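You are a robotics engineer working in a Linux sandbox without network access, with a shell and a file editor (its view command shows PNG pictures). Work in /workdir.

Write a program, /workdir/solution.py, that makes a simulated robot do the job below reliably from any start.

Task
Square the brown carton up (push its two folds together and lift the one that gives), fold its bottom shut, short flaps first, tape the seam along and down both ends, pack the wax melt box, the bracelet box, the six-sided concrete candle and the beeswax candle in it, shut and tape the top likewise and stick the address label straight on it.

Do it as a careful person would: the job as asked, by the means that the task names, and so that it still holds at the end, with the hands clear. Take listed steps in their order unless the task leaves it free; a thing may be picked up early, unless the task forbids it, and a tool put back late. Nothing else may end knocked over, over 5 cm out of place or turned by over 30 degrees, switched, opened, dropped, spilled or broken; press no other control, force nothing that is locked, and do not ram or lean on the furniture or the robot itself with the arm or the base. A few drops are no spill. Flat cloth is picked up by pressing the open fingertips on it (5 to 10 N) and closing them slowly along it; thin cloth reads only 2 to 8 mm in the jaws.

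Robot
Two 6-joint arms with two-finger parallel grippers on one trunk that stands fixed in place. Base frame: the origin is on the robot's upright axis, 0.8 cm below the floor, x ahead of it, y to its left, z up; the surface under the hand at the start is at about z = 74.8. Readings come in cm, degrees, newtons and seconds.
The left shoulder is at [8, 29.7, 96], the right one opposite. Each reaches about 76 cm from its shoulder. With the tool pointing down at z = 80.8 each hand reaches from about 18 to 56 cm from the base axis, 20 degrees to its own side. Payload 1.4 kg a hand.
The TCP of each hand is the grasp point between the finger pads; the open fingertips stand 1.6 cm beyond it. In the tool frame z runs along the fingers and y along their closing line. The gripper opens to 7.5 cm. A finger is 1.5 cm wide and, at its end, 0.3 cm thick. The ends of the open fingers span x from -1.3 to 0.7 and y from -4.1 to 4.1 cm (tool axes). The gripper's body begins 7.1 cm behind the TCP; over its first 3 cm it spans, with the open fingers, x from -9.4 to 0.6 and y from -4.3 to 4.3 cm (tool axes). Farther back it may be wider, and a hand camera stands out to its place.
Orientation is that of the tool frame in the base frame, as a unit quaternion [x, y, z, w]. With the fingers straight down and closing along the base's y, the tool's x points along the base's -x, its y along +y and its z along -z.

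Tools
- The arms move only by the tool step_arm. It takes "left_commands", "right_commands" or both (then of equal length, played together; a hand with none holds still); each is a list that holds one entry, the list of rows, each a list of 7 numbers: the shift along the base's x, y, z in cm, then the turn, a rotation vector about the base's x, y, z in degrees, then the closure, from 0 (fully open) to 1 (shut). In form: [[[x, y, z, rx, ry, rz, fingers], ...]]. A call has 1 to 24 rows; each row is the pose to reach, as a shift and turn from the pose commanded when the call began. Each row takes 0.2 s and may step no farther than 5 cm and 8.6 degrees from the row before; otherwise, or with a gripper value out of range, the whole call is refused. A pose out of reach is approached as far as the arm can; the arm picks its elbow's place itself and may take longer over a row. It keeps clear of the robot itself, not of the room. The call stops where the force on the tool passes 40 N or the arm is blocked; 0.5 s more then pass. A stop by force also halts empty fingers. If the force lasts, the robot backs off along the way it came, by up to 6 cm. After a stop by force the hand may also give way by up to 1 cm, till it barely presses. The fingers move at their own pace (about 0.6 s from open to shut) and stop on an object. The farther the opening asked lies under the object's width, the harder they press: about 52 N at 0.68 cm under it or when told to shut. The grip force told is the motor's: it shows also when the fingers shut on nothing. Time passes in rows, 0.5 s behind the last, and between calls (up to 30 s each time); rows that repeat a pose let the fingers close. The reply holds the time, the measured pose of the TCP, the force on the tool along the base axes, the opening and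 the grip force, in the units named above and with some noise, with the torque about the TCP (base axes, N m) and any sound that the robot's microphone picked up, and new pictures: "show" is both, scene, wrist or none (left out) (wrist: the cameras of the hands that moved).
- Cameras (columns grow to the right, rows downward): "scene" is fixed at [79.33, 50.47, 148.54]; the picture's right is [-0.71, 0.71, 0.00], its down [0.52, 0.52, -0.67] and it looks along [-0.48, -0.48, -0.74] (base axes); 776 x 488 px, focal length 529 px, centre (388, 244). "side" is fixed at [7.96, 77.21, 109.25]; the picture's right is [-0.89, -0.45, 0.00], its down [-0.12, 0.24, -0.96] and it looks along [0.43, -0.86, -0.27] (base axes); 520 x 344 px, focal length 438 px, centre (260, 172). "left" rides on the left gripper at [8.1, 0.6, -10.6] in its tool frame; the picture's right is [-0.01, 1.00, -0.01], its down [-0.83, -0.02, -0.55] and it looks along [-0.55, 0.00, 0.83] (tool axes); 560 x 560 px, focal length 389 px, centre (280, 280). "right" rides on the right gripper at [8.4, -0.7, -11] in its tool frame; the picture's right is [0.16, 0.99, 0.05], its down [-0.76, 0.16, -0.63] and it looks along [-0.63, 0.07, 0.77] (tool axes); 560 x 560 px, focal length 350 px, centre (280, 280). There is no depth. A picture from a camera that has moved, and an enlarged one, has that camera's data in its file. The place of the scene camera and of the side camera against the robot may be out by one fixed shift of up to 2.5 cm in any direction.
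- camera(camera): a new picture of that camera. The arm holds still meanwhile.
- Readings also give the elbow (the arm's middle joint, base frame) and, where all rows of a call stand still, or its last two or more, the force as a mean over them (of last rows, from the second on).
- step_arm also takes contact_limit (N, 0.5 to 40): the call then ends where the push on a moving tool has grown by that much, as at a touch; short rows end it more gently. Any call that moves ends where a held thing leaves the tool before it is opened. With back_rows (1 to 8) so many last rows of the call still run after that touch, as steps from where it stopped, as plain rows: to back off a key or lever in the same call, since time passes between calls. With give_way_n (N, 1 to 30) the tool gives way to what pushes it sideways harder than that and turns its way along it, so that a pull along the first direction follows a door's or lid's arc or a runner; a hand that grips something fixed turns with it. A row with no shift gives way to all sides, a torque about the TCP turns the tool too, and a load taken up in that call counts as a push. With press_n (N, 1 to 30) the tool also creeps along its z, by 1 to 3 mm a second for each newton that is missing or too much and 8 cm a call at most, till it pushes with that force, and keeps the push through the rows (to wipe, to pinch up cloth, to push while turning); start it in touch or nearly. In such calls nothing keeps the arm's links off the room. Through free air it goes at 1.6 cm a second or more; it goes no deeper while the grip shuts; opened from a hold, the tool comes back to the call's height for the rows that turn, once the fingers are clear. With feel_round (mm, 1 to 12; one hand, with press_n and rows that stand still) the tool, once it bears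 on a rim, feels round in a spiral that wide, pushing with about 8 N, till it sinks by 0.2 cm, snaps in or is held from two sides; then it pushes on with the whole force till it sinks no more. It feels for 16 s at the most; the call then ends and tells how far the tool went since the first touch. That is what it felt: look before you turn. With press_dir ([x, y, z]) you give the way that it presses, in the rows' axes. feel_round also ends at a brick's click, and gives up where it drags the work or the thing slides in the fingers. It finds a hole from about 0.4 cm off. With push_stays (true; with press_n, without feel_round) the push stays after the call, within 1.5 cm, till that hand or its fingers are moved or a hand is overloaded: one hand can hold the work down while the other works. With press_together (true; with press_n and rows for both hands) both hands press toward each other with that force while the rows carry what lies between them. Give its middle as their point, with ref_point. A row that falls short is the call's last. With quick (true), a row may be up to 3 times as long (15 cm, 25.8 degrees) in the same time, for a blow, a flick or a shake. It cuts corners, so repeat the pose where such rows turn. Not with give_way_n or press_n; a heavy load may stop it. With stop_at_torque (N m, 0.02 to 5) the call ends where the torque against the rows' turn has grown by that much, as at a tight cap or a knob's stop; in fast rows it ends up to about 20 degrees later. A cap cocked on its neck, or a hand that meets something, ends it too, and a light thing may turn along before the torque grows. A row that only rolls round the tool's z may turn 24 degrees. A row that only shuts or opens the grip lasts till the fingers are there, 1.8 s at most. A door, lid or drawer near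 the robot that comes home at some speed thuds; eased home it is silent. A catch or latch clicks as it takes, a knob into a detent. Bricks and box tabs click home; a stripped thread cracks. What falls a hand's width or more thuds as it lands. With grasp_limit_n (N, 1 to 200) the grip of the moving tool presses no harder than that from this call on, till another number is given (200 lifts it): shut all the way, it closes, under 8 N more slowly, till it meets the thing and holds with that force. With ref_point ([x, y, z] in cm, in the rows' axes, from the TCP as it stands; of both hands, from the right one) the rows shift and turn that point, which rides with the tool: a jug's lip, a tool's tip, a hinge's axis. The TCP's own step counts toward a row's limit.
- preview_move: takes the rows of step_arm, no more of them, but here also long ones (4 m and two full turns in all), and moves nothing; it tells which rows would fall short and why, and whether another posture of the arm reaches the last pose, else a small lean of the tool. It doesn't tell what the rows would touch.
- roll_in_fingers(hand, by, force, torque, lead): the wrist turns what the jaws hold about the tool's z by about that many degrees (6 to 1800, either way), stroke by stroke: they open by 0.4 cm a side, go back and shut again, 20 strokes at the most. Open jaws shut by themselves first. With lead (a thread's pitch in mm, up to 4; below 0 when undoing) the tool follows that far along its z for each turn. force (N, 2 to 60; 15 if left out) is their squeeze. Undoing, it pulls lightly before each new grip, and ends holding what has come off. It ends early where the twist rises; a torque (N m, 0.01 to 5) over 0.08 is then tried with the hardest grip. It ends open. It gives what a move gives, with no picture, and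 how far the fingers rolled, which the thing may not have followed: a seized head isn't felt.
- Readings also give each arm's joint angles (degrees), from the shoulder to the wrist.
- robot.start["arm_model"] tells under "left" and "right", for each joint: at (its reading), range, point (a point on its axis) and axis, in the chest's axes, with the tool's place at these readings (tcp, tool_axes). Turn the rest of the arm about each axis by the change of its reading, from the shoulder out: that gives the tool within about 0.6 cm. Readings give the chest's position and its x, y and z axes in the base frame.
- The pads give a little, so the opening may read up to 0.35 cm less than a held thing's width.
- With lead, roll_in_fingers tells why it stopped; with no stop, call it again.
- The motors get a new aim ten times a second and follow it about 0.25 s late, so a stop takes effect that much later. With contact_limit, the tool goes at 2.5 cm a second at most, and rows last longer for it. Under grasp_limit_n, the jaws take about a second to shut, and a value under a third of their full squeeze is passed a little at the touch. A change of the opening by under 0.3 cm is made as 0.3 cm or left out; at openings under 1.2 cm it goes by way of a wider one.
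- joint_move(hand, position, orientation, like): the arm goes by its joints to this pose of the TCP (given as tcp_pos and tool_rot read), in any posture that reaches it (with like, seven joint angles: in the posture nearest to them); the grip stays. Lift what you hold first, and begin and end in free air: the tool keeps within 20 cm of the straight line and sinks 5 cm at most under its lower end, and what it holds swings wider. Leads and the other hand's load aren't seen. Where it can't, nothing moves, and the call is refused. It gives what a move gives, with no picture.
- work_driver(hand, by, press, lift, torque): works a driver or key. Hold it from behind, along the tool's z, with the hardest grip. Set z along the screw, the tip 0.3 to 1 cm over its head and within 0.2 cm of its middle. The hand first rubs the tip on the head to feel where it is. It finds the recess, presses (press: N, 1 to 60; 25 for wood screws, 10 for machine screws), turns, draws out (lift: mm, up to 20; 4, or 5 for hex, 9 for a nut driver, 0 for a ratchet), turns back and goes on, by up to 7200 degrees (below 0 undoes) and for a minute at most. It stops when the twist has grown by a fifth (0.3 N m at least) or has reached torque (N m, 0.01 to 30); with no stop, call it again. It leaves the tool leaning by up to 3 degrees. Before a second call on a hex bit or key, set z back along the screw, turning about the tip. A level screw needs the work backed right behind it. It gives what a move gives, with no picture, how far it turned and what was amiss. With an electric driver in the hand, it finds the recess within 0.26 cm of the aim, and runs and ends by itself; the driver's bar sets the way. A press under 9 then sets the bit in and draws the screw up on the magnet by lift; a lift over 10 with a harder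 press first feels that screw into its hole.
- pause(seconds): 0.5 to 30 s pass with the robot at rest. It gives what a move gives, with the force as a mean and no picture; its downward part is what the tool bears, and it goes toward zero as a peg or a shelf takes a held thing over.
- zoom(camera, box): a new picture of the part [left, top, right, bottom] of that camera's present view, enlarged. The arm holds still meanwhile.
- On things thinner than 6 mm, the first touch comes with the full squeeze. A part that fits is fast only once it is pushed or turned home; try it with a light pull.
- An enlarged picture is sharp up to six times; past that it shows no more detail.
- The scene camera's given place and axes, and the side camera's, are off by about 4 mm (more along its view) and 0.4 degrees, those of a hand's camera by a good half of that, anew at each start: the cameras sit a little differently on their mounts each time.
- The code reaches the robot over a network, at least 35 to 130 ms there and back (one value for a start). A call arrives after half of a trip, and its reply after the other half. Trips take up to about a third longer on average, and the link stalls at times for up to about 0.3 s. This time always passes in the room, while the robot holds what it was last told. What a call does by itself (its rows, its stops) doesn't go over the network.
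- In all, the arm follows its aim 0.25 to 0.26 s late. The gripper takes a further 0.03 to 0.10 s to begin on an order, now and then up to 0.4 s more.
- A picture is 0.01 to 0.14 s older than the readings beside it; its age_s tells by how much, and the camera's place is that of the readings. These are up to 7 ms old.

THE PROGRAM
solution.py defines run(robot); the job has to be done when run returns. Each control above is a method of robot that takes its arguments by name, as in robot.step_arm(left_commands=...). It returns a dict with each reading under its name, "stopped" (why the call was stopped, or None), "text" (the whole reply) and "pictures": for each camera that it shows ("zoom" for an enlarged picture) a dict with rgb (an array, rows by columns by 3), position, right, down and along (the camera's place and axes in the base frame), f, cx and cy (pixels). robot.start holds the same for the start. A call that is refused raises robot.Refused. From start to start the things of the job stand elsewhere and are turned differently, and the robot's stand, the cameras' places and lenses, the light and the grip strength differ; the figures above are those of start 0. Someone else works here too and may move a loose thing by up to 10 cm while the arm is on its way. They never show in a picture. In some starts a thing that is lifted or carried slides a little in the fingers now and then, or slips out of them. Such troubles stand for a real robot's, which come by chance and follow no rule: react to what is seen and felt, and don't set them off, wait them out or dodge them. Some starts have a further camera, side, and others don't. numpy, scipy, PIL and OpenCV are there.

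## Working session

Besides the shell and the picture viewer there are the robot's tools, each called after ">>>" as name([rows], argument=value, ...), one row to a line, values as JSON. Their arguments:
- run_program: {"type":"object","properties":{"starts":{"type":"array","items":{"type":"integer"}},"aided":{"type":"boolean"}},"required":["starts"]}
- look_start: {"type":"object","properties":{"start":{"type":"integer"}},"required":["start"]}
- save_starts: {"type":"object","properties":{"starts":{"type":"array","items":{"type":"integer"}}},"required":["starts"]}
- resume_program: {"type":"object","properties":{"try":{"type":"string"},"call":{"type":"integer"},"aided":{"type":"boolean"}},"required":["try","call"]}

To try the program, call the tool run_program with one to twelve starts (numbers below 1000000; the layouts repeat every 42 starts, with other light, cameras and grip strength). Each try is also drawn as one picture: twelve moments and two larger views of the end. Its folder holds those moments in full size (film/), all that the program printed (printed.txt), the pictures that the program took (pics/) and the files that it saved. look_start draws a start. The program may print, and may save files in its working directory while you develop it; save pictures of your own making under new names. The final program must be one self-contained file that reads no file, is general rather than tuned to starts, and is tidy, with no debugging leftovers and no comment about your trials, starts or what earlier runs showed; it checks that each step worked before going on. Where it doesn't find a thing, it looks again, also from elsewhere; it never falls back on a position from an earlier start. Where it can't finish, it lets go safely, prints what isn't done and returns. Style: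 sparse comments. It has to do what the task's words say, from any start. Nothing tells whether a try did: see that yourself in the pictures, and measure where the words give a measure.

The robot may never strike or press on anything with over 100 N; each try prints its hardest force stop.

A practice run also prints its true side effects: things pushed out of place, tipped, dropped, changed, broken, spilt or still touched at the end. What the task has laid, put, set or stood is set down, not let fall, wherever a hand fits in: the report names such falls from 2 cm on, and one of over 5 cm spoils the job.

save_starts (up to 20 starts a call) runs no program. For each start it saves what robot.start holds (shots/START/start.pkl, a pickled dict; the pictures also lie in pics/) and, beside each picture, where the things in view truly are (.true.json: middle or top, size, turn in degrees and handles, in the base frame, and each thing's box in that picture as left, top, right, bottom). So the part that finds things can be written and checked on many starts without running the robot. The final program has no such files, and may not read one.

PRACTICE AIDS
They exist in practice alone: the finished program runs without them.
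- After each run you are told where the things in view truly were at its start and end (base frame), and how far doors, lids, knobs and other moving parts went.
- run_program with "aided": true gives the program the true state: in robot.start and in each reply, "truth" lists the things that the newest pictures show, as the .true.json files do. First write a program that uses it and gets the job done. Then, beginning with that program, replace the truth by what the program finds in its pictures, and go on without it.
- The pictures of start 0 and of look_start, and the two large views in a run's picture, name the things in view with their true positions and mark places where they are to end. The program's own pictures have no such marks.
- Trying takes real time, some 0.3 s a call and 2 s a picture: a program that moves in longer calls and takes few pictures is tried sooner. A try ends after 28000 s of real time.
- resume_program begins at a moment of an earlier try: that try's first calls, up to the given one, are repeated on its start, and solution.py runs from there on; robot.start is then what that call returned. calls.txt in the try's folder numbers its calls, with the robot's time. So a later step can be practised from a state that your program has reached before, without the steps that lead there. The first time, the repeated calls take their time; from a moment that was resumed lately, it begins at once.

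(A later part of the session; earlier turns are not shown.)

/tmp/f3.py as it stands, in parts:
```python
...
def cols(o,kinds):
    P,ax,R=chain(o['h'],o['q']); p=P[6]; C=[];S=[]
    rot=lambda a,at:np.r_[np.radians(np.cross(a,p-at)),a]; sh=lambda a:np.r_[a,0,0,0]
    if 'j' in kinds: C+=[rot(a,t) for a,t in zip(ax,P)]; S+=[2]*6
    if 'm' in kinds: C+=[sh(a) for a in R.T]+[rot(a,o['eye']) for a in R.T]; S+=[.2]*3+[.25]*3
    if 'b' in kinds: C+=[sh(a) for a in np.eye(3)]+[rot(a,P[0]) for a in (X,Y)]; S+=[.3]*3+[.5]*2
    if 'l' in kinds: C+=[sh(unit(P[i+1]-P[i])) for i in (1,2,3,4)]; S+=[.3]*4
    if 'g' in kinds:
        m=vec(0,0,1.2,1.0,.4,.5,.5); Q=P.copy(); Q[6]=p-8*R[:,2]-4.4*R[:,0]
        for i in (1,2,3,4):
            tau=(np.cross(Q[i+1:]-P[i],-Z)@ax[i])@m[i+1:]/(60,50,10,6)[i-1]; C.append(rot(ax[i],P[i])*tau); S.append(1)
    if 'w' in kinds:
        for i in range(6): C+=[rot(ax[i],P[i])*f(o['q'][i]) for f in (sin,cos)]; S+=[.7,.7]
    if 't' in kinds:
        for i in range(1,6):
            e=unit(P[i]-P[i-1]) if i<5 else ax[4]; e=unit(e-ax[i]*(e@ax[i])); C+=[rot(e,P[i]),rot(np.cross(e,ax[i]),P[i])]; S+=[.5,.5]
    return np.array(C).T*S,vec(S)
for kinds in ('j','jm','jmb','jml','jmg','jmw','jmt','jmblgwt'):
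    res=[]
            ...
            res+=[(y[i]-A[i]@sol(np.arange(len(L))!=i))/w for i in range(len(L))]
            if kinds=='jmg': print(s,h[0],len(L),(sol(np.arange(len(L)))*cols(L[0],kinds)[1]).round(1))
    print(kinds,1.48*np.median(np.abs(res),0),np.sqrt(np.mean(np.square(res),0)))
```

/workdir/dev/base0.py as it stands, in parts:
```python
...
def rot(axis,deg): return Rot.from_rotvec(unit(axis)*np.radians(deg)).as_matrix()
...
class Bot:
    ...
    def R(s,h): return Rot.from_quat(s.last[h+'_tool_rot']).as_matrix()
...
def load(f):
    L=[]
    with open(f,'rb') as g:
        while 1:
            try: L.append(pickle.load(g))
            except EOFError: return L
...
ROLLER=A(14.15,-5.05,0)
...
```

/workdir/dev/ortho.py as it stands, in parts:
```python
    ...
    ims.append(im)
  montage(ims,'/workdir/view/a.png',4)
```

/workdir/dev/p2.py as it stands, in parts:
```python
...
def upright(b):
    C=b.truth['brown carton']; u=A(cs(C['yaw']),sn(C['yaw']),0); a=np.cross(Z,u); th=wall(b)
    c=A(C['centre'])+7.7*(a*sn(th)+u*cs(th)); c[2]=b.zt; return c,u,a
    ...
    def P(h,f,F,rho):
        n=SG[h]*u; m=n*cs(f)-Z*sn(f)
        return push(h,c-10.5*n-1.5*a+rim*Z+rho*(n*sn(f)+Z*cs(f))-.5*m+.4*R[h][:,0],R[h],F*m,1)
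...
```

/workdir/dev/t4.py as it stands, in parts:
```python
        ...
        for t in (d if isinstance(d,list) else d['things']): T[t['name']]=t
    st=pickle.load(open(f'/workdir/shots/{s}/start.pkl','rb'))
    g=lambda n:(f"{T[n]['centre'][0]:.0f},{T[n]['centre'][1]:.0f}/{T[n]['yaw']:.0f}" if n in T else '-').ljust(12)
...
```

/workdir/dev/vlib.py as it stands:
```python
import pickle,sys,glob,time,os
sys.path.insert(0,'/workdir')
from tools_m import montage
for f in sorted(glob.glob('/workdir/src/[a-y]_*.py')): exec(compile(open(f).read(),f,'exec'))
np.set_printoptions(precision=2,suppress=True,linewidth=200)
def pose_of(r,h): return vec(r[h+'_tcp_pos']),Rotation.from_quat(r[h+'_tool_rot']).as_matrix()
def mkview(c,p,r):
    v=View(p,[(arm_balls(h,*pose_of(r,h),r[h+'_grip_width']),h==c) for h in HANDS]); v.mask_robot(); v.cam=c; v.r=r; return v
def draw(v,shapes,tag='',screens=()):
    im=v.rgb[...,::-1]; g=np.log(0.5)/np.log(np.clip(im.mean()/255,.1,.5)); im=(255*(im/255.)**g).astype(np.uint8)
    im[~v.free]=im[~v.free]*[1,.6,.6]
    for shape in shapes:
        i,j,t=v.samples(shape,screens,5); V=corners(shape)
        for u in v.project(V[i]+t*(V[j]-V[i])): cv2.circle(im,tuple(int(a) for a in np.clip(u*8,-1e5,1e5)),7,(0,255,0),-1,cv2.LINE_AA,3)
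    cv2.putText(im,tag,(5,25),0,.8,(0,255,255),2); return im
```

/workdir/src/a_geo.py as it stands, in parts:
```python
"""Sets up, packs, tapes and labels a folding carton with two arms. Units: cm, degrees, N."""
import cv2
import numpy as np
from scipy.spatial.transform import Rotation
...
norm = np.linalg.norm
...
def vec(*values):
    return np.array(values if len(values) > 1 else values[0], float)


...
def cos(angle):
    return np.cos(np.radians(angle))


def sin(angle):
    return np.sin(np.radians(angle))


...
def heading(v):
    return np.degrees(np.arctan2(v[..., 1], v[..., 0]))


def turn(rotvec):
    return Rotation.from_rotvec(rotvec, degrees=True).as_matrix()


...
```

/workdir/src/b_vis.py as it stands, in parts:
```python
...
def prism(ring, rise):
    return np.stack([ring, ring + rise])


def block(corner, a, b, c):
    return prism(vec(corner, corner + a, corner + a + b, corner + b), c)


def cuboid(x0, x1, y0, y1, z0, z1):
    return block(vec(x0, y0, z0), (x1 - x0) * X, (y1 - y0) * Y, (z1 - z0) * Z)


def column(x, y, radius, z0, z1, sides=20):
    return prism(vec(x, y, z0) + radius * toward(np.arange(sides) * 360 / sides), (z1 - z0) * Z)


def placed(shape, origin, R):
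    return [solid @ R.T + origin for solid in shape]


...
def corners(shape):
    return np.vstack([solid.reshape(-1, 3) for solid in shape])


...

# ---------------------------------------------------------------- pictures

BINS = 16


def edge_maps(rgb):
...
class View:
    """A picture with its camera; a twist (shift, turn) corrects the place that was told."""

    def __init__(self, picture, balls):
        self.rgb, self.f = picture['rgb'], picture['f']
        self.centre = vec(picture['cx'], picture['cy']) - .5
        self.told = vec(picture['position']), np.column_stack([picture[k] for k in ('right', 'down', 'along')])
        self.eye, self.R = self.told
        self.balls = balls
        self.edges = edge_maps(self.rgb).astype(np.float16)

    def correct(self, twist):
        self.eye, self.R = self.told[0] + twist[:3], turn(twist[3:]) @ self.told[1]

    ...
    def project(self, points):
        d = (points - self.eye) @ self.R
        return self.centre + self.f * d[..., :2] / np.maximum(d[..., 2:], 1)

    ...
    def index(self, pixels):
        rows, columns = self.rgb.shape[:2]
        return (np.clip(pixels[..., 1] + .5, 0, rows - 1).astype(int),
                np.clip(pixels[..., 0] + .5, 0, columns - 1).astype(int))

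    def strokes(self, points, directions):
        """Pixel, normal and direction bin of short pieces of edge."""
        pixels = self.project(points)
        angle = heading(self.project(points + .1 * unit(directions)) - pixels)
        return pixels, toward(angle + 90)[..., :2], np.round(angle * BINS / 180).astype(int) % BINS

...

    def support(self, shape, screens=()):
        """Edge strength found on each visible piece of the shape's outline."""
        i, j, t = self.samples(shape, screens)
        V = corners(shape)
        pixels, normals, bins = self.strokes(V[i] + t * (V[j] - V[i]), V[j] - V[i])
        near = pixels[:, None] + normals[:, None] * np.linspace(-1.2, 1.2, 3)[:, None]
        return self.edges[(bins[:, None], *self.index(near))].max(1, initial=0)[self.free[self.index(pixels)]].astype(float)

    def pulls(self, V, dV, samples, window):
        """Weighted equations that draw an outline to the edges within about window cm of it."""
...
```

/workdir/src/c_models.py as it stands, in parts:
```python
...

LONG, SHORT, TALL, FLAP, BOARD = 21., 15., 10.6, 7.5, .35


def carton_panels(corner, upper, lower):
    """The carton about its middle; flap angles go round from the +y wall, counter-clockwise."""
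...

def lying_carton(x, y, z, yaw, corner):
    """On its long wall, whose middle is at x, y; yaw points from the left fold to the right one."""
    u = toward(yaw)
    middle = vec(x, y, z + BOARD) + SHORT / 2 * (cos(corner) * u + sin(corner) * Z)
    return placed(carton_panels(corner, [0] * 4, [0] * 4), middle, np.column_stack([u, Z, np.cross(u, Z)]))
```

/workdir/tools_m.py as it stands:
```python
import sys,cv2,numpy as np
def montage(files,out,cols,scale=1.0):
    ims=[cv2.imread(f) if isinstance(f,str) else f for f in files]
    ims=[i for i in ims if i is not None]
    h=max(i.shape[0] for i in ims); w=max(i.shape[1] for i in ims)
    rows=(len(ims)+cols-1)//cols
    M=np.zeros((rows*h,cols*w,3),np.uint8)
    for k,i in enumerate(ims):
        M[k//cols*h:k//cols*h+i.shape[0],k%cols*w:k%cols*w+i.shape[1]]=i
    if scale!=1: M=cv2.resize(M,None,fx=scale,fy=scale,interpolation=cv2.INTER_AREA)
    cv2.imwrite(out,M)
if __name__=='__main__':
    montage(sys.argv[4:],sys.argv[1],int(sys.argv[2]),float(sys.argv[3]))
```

```bash
cd /workdir && python3 - <<'E'
s=open('/tmp/f3.py').read()
s=s.replace("    if 'l' in kinds","    if 'B' in kinds: C+=[sh(a) for a in np.eye(3)]; S+=[1]*3\n    if 'T' in kinds: C+=[sh(a) for a in R.T]; S+=[1]*3\n    if 'R' in kinds: C+=[rot(a,p) for a in R.T]; S+=[2]*3\n    if 'r' in kinds: C+=[rot(a,P[0]) for a in (X,Y)]; S+=[1]*2\n    if 'l' in kinds")
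s=s.replace("('j','jm','jmb','jml','jmg','jmw','jmt','jmblgwt')","('jmT','jmB','jmBr','jmBR','jmBg','jmBl','jmBw','jmBt','jmBT','jmBrg')").replace("kinds=='jmg'","kinds=='jmBrg'")
open('/tmp/f3.py','w').write(s)
E
python3 /tmp/f3.py
```

```text
jmT [0.25 0.2  0.23 0.35 0.38 0.27] [0.26 0.24 0.25 0.41 0.47 0.29]
jmB [0.18 0.19 0.18 0.27 0.41 0.24] [0.22 0.2  0.19 0.4  0.44 0.25]
jmBr [0.18 0.18 0.17 0.29 0.36 0.24] [0.22 0.19 0.19 0.39 0.43 0.24]
jmBR [0.18 0.19 0.17 0.28 0.38 0.23] [0.22 0.2  0.19 0.4  0.44 0.25]
jmBg [0.17 0.18 0.19 0.33 0.36 0.23] [0.22 0.19 0.2  0.38 0.41 0.24]
jmBl [0.16 0.19 0.17 0.28 0.39 0.24] [0.22 0.2  0.2  0.4  0.44 0.25]
jmBw [0.17 0.19 0.18 0.33 0.34 0.26] [0.22 0.19 0.2  0.39 0.42 0.28]
jmBt [0.18 0.18 0.18 0.31 0.41 0.24] [0.22 0.19 0.2  0.37 0.46 0.27]
jmBT [0.17 0.2  0.16 0.28 0.4  0.24] [0.22 0.2  0.19 0.4  0.44 0.25]
1 l 12 [ 0.1 -0.2  0.4  0.4  0.7 -4.  -0.1 -0.   0.1 -0.2  0.   0.1  0.3 -0.4 -0.3 -0.2 -0.2  0.3 -0.5  0.5  0.4]
1 r 12 [-0.6 -0.  -0.6 -2.1 -0.8 -1.5  0.   0.1  0.1 -0.1  0.1 -0.  -0.5  0.   0.2  0.5 -0.6  0.4  1.1  0.   0.6]
3 l 12 [-0.9  0.1  0.9  1.5 -1.7 -4.3 -0.2 -0.1  0.5 -0.1  0.3  0.1  0.6 -0.1 -0.1 -0.5 -0.3  0.2 -0.6  0.8  0.3]
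3 r 12 [-1.1 -0.1 -0.4 -0.8 -2.5 -0.9  0.2 -0.2 -0.4  0.3  0.2  0.1 -0.1  0.1  0.1  0.1 -0.8  0.4  0.5  0.5  0.7]
7 l 12 [-0.2  0.3  0.9  1.4  0.7 -0.3 -0.  -0.1  0.3 -0.2  0.1  0.   0.8 -0.2  0.3  0.2 -0.5  0.1 -0.1  0.4  0.1]
7 r 10 [-0.7 -0.7 -0.5 -3.4 -2.7 -2.1  0.1  0.  -0.  -0.1 -0.3 -0.  -1.  -0.3 -0.  -0.1  0.   0.4  0.5  0.3  0.4]
8 l 12 [-0.6  0.6  0.3  2.6 -1.2  1.3  0.1  0.   0.1  0.  -0.  -0.   0.9  0.2 -0.2 -0.3 -0.2  0.2 -0.8  0.7  0.1]
8 r 12 [-0.2  0.2 -0.4 -2.2 -0.8  0.6  0.   0.3  0.3  0.1  0.1 -0.1 -0.6 -0.3  0.3  0.5 -0.2  0.2  0.4  0.4  0.7]
12 l 12 [ 0.  -0.6 -0.3 -2.2 -0.9  1.4  0.1  0.1 -0.3 -0.1 -0.3 -0.  -0.1  0.1  0.2  0.  -1.1  0.9  1.   0.5  0.8]
12 r 12 [-0.4 -0.3  0.3  1.5  0.   0.4 -0.3 -0.1  0.2  0.1  0.   0.1  0.3  0.1  0.   0.1 -0.6  0.3 -0.1  0.7  0.7]
19 l 12 [-0.6 -0.5 -1.6 -1.2 -1.7  3.6  0.3  0.  -0.5  0.  -0.1 -0.1 -0.4  0.  -0.2 -0.5 -0.3  0.7  1.1  0.4  1. ]
19 r 10 [-0.1 -0.   1.2  0.4 -0.1 -1.6 -0.2 -0.   0.3  0.2 -0.1 -0.   0.3  0.   0.1 -0.5 -0.3 -0.3 -0.3  0.2 -0.2]
jmBrg [0.17 0.16 0.18 0.3  0.35 0.21] [0.23 0.17 0.19 0.36 0.39 0.22]
```

```bash
cd /workdir
cat > /tmp/o.py <<'E'
exec(open('/workdir/dev/vlib.py').read())
ims=[];k=3
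for s in range(20):
    p=pickle.load(open(f'/workdir/shots/{s}/start.pkl','rb'))['pictures']['scene']; v=View(p,[])
    G=74.2*Z+(100-np.arange(92*k)/k)[:,None,None]*X+(75-np.arange(155*k)/k)[None,:,None]*Y
    uv=v.project(G).astype(np.float32); im=cv2.remap(v.rgb[...,::-1],uv[...,0],uv[...,1],1); im=cv2.convertScaleAbs(im,alpha=110/im[100:200,150:300].mean())
    for x in range(20,100,10):
        for y in range(-70,80,10): cv2.circle(im,((75-y)*k,(100-x)*k),2 if x in(30,60) and y%50==0 else 1,(0,255,0),-1)
    cv2.putText(im,str(s),(5,25),0,.9,(0,255,255),2); ims.append(im)
montage(ims,'/workdir/view/a.png',4,1)
E
python3 /tmp/o.py
```

```text
(no output)
```

View /workdir/view/a.png

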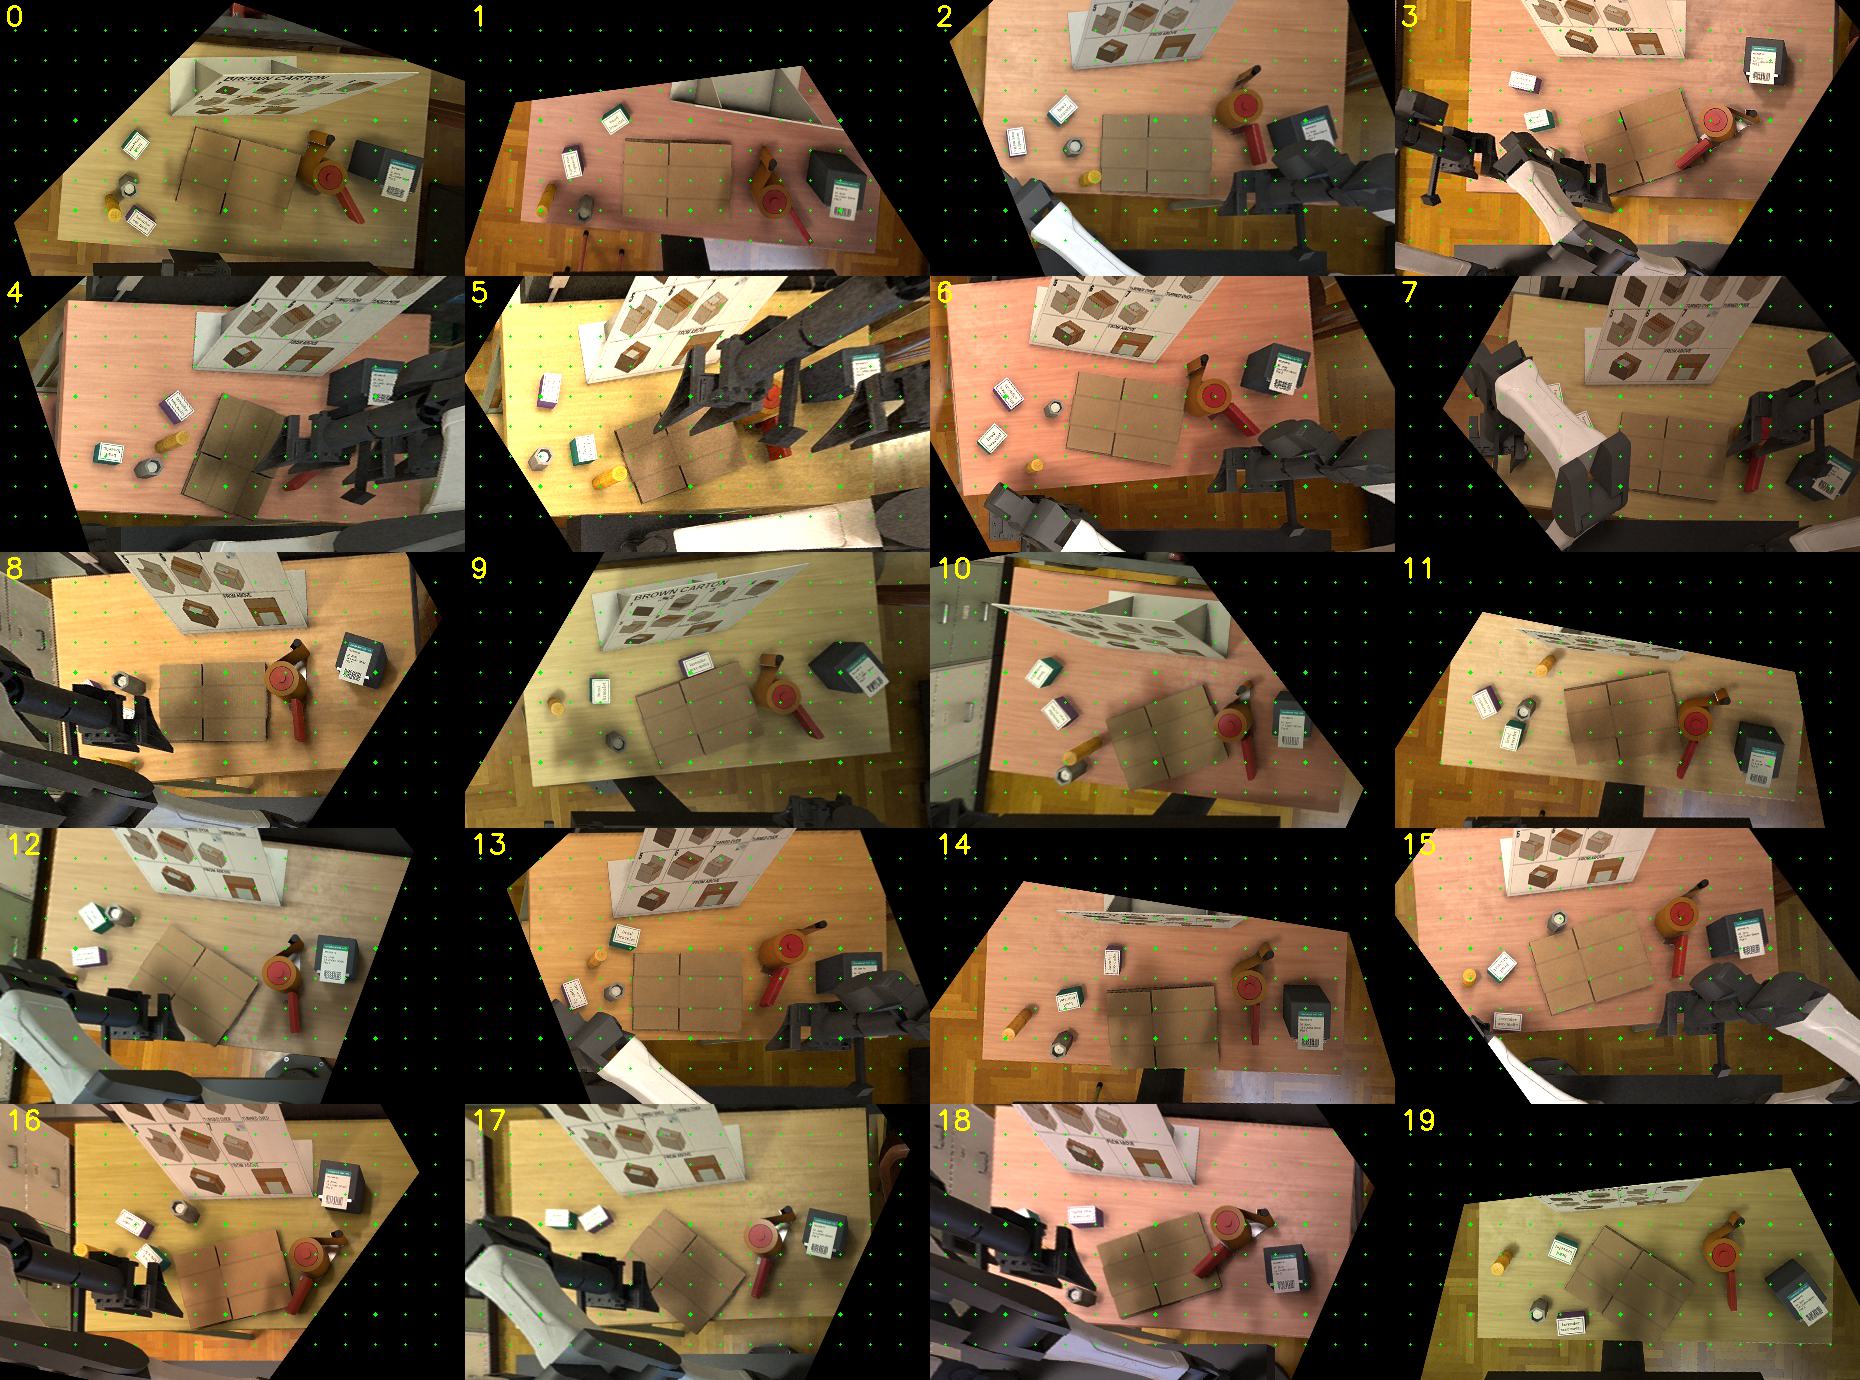

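```bash
cd /workdir && python3 - <<'E'
s=open('src/b_vis.py').read()
s=s.replace("""    def __init__(self, picture, balls):
        self.rgb""","""    def __init__(self, picture, balls):
        self.twist, self.spread, self.blurred = np.zeros(6), np.zeros((6, 6)), {}
        self.rgb""")
s=s.replace("""    def support(self, shape""","""    def rough_support(self, shape, shifts, step):
        \"\"\"Tolerant edge evidence for the shape under each of many shifts.\"\"\"
        V = corners(shape)
        scale = self.scale(V.mean(0))
        size = 1 + 2 * int(np.clip(step * scale / 2 + 1, 1, 9))
        i, j, t = self.samples(shape, pixels=14)
        points = V[i] + t * (V[j] - V[i])
        bins = self.strokes(points, V[j] - V[i])[2]
        if size not in self.blurred:
            maps = np.array([cv2.blur(cv2.dilate(np.float32(e * self.free), np.ones((size, size))), (size, size))
                             for e in self.edges])
            self.blurred[size] = np.float16((maps - .7 * maps.mean(0) - .1) * self.free)
        return self.blurred[size][(bins, *self.index(self.project(points + shifts[:, None])))].sum(1, float)

    def support(self, shape""")
s+='''

def evidence(shape, views, screens=()):
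    """Mean edge strength on the outline, drawn toward nothing where little of it is in view."""
    support = np.concatenate([view.support(shape, screens) for view in views])
    return support.sum() / (len(support) + 10)


def search(model, guess, reach, yaws, views, step=1., count=4):
    """The best few placements (x, y and yaw) of a model within reach of the guess."""
    tiles = np.ceil(np.broadcast_to(reach, 2) / 7).astype(int)
    half = reach / tiles
    shifts = vec([(x, y, 0) for x in np.arange(-half[0], half[0], step) for y in np.arange(-half[1], half[1], step)])
    found = []
    for tile in np.ndindex(*tiles):
        for yaw in yaws:
            x = vec(guess)
            x[:2] += (2 * vec(tile) + 1 - tiles) * half + step / 2
            x[3] += yaw
            shape = model(x)
            scores = sum(view.rough_support(shape, shifts, step) for view in views)
            x[:3] += shifts[scores.argmax()]
            found.append((scores.max(), x))
    best = []
    for _, x in sorted(found, key=lambda item: -item[0]):
        if len(best) < count and all(norm(x[:2] - other[:2]) > 2 * step or abs(x[3] - other[3]) > 25 for other in best):
            best.append(x)
    return best


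def fit(model, guess, spread, views, window=1., screens=()):
    """Refines a model's parameters and each view's twist; returns them with the evidence."""
    free = np.diag(vec(spread))[np.flatnonzero(spread)]
    n = len(free)
    state = np.zeros(n + 6 * len(views))

    def twists():
        result = [view.twist + view.spread @ own for view, own in zip(views, state[n:].reshape(-1, 6))]
        for view, twist in zip(views, result):
            view.correct(twist)
        return result

    twists()
    for width in np.geomspace(window, .1, 5):
        x = guess + state[:n] @ free
        shape = model(x)
        V = corners(shape)
        dV = vec([100 * (corners(model(x + .01 * d)) - V) for d in free]).reshape(n, len(V), 3)
        samples = [view.samples(shape, screens) for view in views]
        for _ in range(3):
            H, g = np.eye(len(state)), -state
            for k, view in enumerate(views):
                by_shape, by_twist, offsets = view.pulls(V, dV, samples[k], width)
                J = np.zeros((len(offsets), len(state)))
                J[:, :n], J[:, n + 6 * k:n + 6 * k + 6] = by_shape, by_twist @ view.spread
                H, g = H + J.T @ J, g + J.T @ offsets
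            change = np.linalg.solve(H, g)
            state += change
            V = V + np.tensordot(change[:n], dV, 1)
            twists()
    x = guess + state[:n] @ free
    result = Fit(evidence(model(x), views, screens), x, twists())
    for view in views:
        view.correct(view.twist)
    return result


def best_fit(model, guesses, spread, views, **options):
    return max((fit(model, x, spread, views, **options) for x in guesses), key=lambda found: found.evidence)
'''
s=s.replace("BINS = 16\n","BINS = 16\nFit = namedtuple('Fit', 'evidence x twists')\n")
open('src/b_vis.py','w').write(s)
s=open('src/a_geo.py').read()
s=s.replace('import cv2\n','from collections import namedtuple\n\nimport cv2\n',1)
open('src/a_geo.py','w').write(s)
s=open('src/c_models.py').read()
s=s[:s.index('def lying_carton')]+'''def upright(shape, x):
    """Every model starts with the parameters x, y, z and yaw."""
    return placed(shape, x[:3], turn(x[3] * Z))


def attitude(x):
    """For models that go on with pitch and roll."""
    return Rotation.from_euler('ZYX', x[3:6], degrees=True).as_matrix()


def lying_carton(x):
    """By the wall that it lies on, heading from the left fold to the right one, and its corner angle."""
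    middle = BOARD * Z + SHORT / 2 * vec(cos(x[4]), 0, sin(x[4]))
    return upright(placed(carton_panels(x[4], [0] * 4, [0] * 4), middle, turn(90 * X)), x)


def gun_shape(x):
    parts = [column(3.67, .9, 5.35, -2.4, 2.4, 28), column(3.67, .9, 3.8, 2.45, 2.5, 24),
             column(*ROLLER[:2], ROLLER_RADIUS, -2.4, 2.5, 10), cuboid(-15.35, -2.3, -2.8, -.6, -1.5, 1.5)]
    return placed(parts, x[:3], attitude(x))


def label_shape(x):
    return upright([cuboid(-5.7, 5.7, -3.8, 3.8, -.03, 0), cuboid(4.3, 5.7, -3.8, 3.8, 0, .01)], x)


def feeder_shape(x):
    return upright([cuboid(-2.6, 7.8, -5.3, 5.3, -7.5, -.1)], x)


def table_shape(x):
    return upright([cuboid(0, 72, -59, 59, -.05, 0)], x)


def card_shape(x):
    return upright([prism(vec([44, -23, 0], [66, -23, 0], [66, -23, 32], [54, -23, 32]), 46 * Y)], x)


def box_shape(x):
    a, b, height = x[4] / 2, x[5] / 2, x[6]
    return upright([cuboid(-a, a, -b, b, 0, height), cuboid(-.88 * a, .88 * a, -.82 * b, .82 * b, height, height + .01)], x)


def hex_shape(x):
    return upright([column(0, 0, x[5] / 2 / cos(30), 0, x[6], 6), column(0, 0, .39 * x[5], x[6], x[6] + .01, 14)], x)


def pillar_shape(x):
    return upright([column(0, 0, x[5] / 2, 0, x[6], 16)], x)
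'''
s=s.replace("7.5, .35\n","7.5, .35\nROLLER, ROLLER_RADIUS = vec(14.15, -5.05, 0), 1.2\n")
open('src/c_models.py','w').write(s)
E
cat >> dev/vlib.py <<'E'
def true_flat(T):
    C=T['brown carton']; c=vec(C['centre']); ys=[C['yaw']]
    for a,b,o in (('back wall','left wall',0),('back bottom flap','front bottom flap',0),('back top flap','front top flap',0),('back top flap','back bottom flap',-90),('front top flap','front bottom flap',-90),('right bottom flap','left bottom flap',0)):
        if 'brown carton '+a in T and 'brown carton '+b in T: ys.append(heading(vec(T['brown carton '+a]['centre'])-T['brown carton '+b]['centre'])+o)
    return vec(c[0],c[1],c[2]-.18,np.mean(ys),2.1)
def crop(im,v,shape,size=380,pad=12):
    u=v.project(corners(shape)); c=(u.min(0)+u.max(0))/2; r=(u.max(0)-u.min(0)).max()/2+pad; k=size/2/r
    g=np.log(0.5)/np.log(np.clip(v.rgb.mean()/255,.1,.5)); im=(255*(v.rgb[...,::-1]/255.)**g).astype(np.uint8)
    im=cv2.warpAffine(im,np.array([[k,0,size/2-k*c[0]],[0,k,size/2-k*c[1]]]),(size,size),flags=cv2.INTER_CUBIC)
    i,j,t=v.samples(shape,(),7/k); V=corners(shape)
    for u in (v.project(V[i]+t*(V[j]-V[i]))-c)*k+size/2: cv2.circle(im,tuple(int(a) for a in np.clip(u*8,-1e5,1e5)),8,(0,255,0),-1,cv2.LINE_AA,3)
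    return im
E
cat > /tmp/f4.py <<'E'
exec(open('/workdir/dev/vlib.py').read())
O=pickle.load(open('/tmp/poses.pkl','rb')); ims=[]
for s in (19,7,8):
    D,T,st=pickle.load(open(f'/workdir/runs/054_start{s}/cal.pkl','rb')); xf=true_flat(T); zt=xf[2]
    v=mkview(*D[2]); v.spread=np.diag([2,2,2,.4,.4,.4]); tw=fit(lying_carton,xf,[0]*5,[v],2).twists[0]
    views=[]
    for n,d in enumerate(D):
        if n in(3,4): v=mkview(*d); v.twist=tw
        elif (s,n) in O and O[s,n]['sup']>.5:
            o=O[s,n]; v=mkview(*d); v.twist=np.r_[o['eye']-v.told[0],o['tw'][3:]]
        else: continue
        v.correct(v.twist); v.spread=np.diag([.15]*3+[.3]*3); views.append(v)
    def good(n): t=T[n]; return vec(*t['centre'][:2],zt,t['yaw']+30*('six' in n),t['size'][0],min(t['size'][:2]),t['size'][2])
    g=T['red tape gun']; l=T['address label']
    for m,x,sp in [(gun_shape,vec(*g['centre'],g['yaw'],0,0),[1,1,.3,3,0,0]),(lambda x:label_shape(x)+feeder_shape(x),vec(*l['centre'],l['yaw']+90),[1,1,.3,3])]+[(m,good(n),[1,1,0,5,.4,.4,.4]) for m,n in((box_shape,'wax melt box'),(box_shape,'bracelet box'),(hex_shape,'six-sided concrete candle'),(pillar_shape,'beeswax candle'))]:
        vs=sorted(views,key=lambda v:-len(v.support(m(x)))*v.scale(x[:3]))[:4]
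        F=fit(m,x,sp,vs,.5); print(s,round(F.evidence,2),F.x-x)
        vs[0].correct(F.twists[0]); ims.append(crop(None,vs[0],m(F.x),310 if len(x)>6 else 620)); vs[0].correct(vs[0].twist)
montage([i for i in ims if len(i)>400],'/workdir/view/a.png',3,1); montage([i for i in ims if len(i)<400],'/workdir/view/b.png',6,1)
cv2.imwrite('/workdir/view/a.png',np.vstack([cv2.imread('/workdir/view/a.png'),cv2.imread('/workdir/view/b.png')]))
E
python3 /tmp/f4.py
```

```text
19 0.72 [ 0.24 -0.34 -0.23  0.65  0.    0.  ]
19 0.57 [-0.    0.76  0.21  2.66]
19 0.8 [ 0.11 -0.05  0.    0.08 -0.07 -0.03 -0.2 ]
19 0.74 [ 0.02 -0.14  0.   -0.08 -0.09  0.   -0.26]
19 0.62 [ 0.09 -0.13  0.    0.35  0.   -0.08 -0.09]
19 0.7 [-0.15  0.12  0.   -0.39  0.   -0.11 -0.35]
7 0.7 [ 0.31 -0.34 -0.22  0.71  0.    0.  ]
7 0.59 [ 0.56  0.2  -0.01  1.69]
7 0.67 [-0.02  0.01  0.    0.38 -0.06 -0.04 -0.13]
7 0.56 [ 0.07  0.26  0.    0.77  0.05  0.2  -0.33]
7 0.43 [-0.22  0.42  0.    0.53  0.   -0.02  0.01]
7 0.72 [ 0.05  0.    0.    0.95  0.   -0.1  -0.27]
8 0.72 [ 0.3  -0.07 -0.19  0.64  0.    0.  ]
8 0.52 [0.25 0.26 0.04 0.07]
8 0.71 [ 0.05  0.07  0.    0.86  0.11 -0.04 -0.16]
8 0.75 [ 0.18  0.01  0.   -0.81 -0.13 -0.03 -0.15]
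8 0.62 [ 0.01  0.06  0.    0.08  0.   -0.01 -0.07]
8 0.7 [ 0.04  0.15  0.    0.04  0.   -0.12 -0.36]
```

View /workdir/view/a.png

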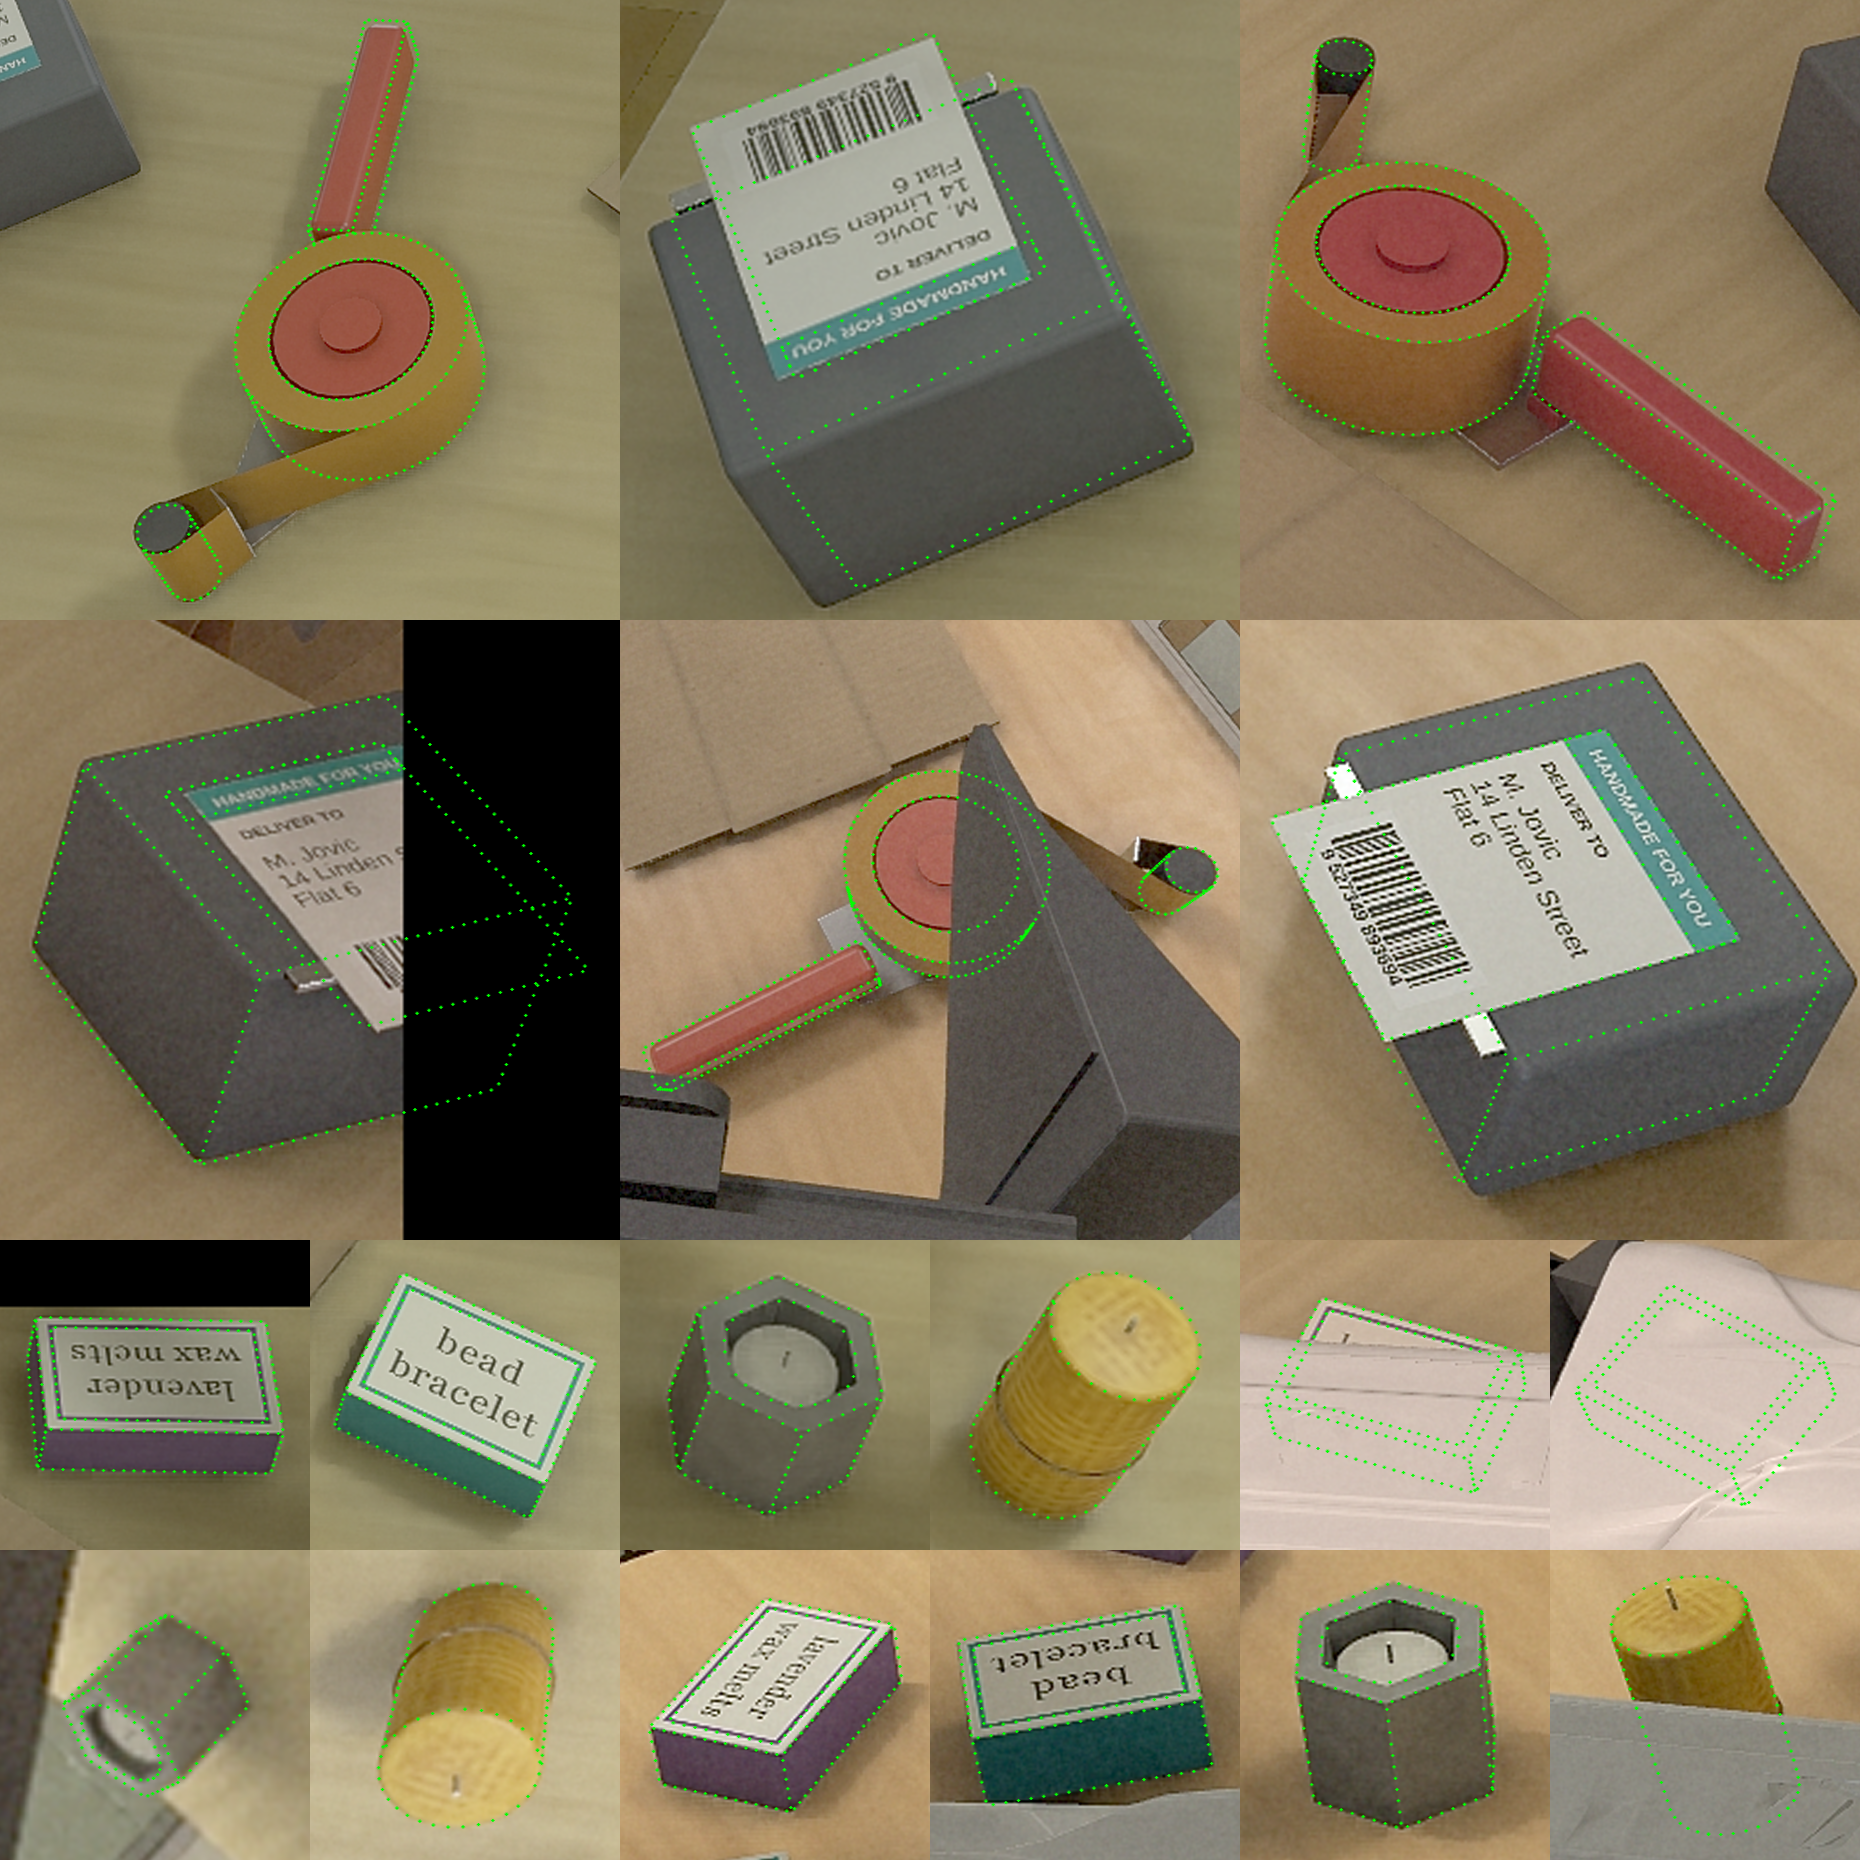

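```bash
cd /workdir && python3 - <<'E'
s=open('/tmp/f4.py').read()
s=s[:s.index("    for m,x,sp in")].replace("(19,7,8)","(1,3,7,8,12,19)").replace("n in(3,4)","n in(0,3,4)")+'''
    def gun2(x):
        return placed([column(x[0],x[1],x[2],x[3],x[4],28),column(x[0],x[1],x[5],x[4],x[4]+.02,24),column(x[0],x[1],x[6],x[4]+.3,x[4]+.32,12),column(x[7],x[8],1.2,x[3],x[9],10),cuboid(x[10],-2.3,x[11],x[12],x[13],x[14])],vec(g['centre']),turn(g['yaw']*Z))
    def fe(x): return upright([cuboid(-5.7, 5.7, -3.8, 3.8, -.03, 0), cuboid(x[0], 5.7, -3.8, 3.8, 0, .01),cuboid(x[1],x[2],-x[3],x[3],x[4],x[5])],vec(*l['centre'],l['yaw']+90))
    for m,x in ((gun2,vec(3.9,.7,5.35,-2.5,2.25,3.8,1.4,14.4,-5.2,2.3,-15.1,-3,-1,-1.6,1.2)),(fe,vec(4.3,-2.4,7.8,5.7,-7.4,-.2))):
        vs=sorted(views,key=lambda v:-len(v.support(m(x)))*v.scale(m(x)[0][0,0]))[:8]
        F=fit(m,x,[.3]*len(x),vs,.4); print(s,round(F.evidence,2),F.x)
    tb=lambda x:upright([cuboid(0,x[4],-x[5],x[5],-.05,0),block(vec(x[6],x[7],0),(x[8]-x[7])*Y,vec(x[9],0,x[10]),.05*X)],x)
    x=vec(25,-3,zt,0,72,59,45,-20,20,8,28); t0=time.time()
    F=best_fit(tb,search(tb,x,vec(13,13),np.arange(-9,9.1,1.5),views[:1]+views[3::4]),[2,2,0,2,2,2,3,3,3,3,3],views,window=3); print('table',round(F.evidence,2),F.x,round(time.time()-t0))
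    ims.append(draw(views[0],[tb(F.x)]))
montage(ims,'/workdir/view/a.png',3,.7)
'''
open('/tmp/f5.py','w').write(s)
E
python3 /tmp/f5.py | sort -k3,3
```

```text
1 0.69 [  3.82   0.87   5.38  -2.47   2.39   3.72   1.46  14.34  -4.99   2.5  -15.07  -3.    -1.24  -1.63   1.27]
1 0.73 [ 4.26 -2.4   8.37  5.9  -7.38 -0.29]
12 0.63 [ 4.25 -2.26  8.3   5.82 -7.57 -0.19]
12 0.72 [  3.72   0.86   5.36  -2.48   2.33   3.66   1.47  14.18  -5.05   2.39 -15.14  -2.88  -0.94  -1.59   1.3 ]
19 0.71 [  3.7    0.84   5.36  -2.5    2.31   3.66   1.56  14.21  -5.13   2.33 -15.05  -2.95  -0.98  -1.58   1.21]
19 0.73 [ 4.22 -2.54  8.29  5.93 -7.37 -0.3 ]
3 0.68 [ 4.21 -2.4   8.28  5.85 -7.45 -0.29]
3 0.7 [  3.62   0.92   5.37  -2.41   2.42   3.72   1.47  14.15  -5.05   2.61 -15.11  -2.82  -0.81  -1.54   1.25]
7 0.71 [  3.76   0.81   5.36  -2.55   2.27   3.68   1.45  14.32  -5.25   2.28 -15.1   -2.83  -1.    -1.62   1.3 ]
7 0.71 [ 4.26 -2.47  8.32  5.83 -7.36 -0.29]
8 0.67 [ 4.24 -2.42  8.33  5.86 -7.34 -0.18]
8 0.7 [  3.73   0.87   5.36  -2.46   2.34   3.65   1.57  14.17  -5.05   2.34 -15.11  -2.94  -0.89  -1.52   1.22]
table 0.63 [ 21.14 -10.13  73.92  -1.08  69.76  59.83  45.49 -20.95  19.61   6.85  28.05] 4
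table 0.65 [ 18.67 -12.76  73.52  -6.6   68.45  59.31  45.9  -19.99  17.78   8.28  24.48] 4
table 0.69 [ 19.18  -2.87  73.52  -5.65  69.11  59.88  43.68 -17.77  21.93   8.41  26.71] 4
table 0.73 [ 32.66  -7.63  74.92  -1.51  69.61  61.67  46.05 -12.66  20.02  14.54  26.12] 4
table 0.74 [ 26.77   5.79  74.02  -6.37  69.09  59.58  44.72 -19.05  23.3   13.32  27.28] 4
table 0.77 [ 24.75  -5.29  74.82   3.91  69.44  59.8   47.56 -18.55  16.67  14.17  26.56] 4
```

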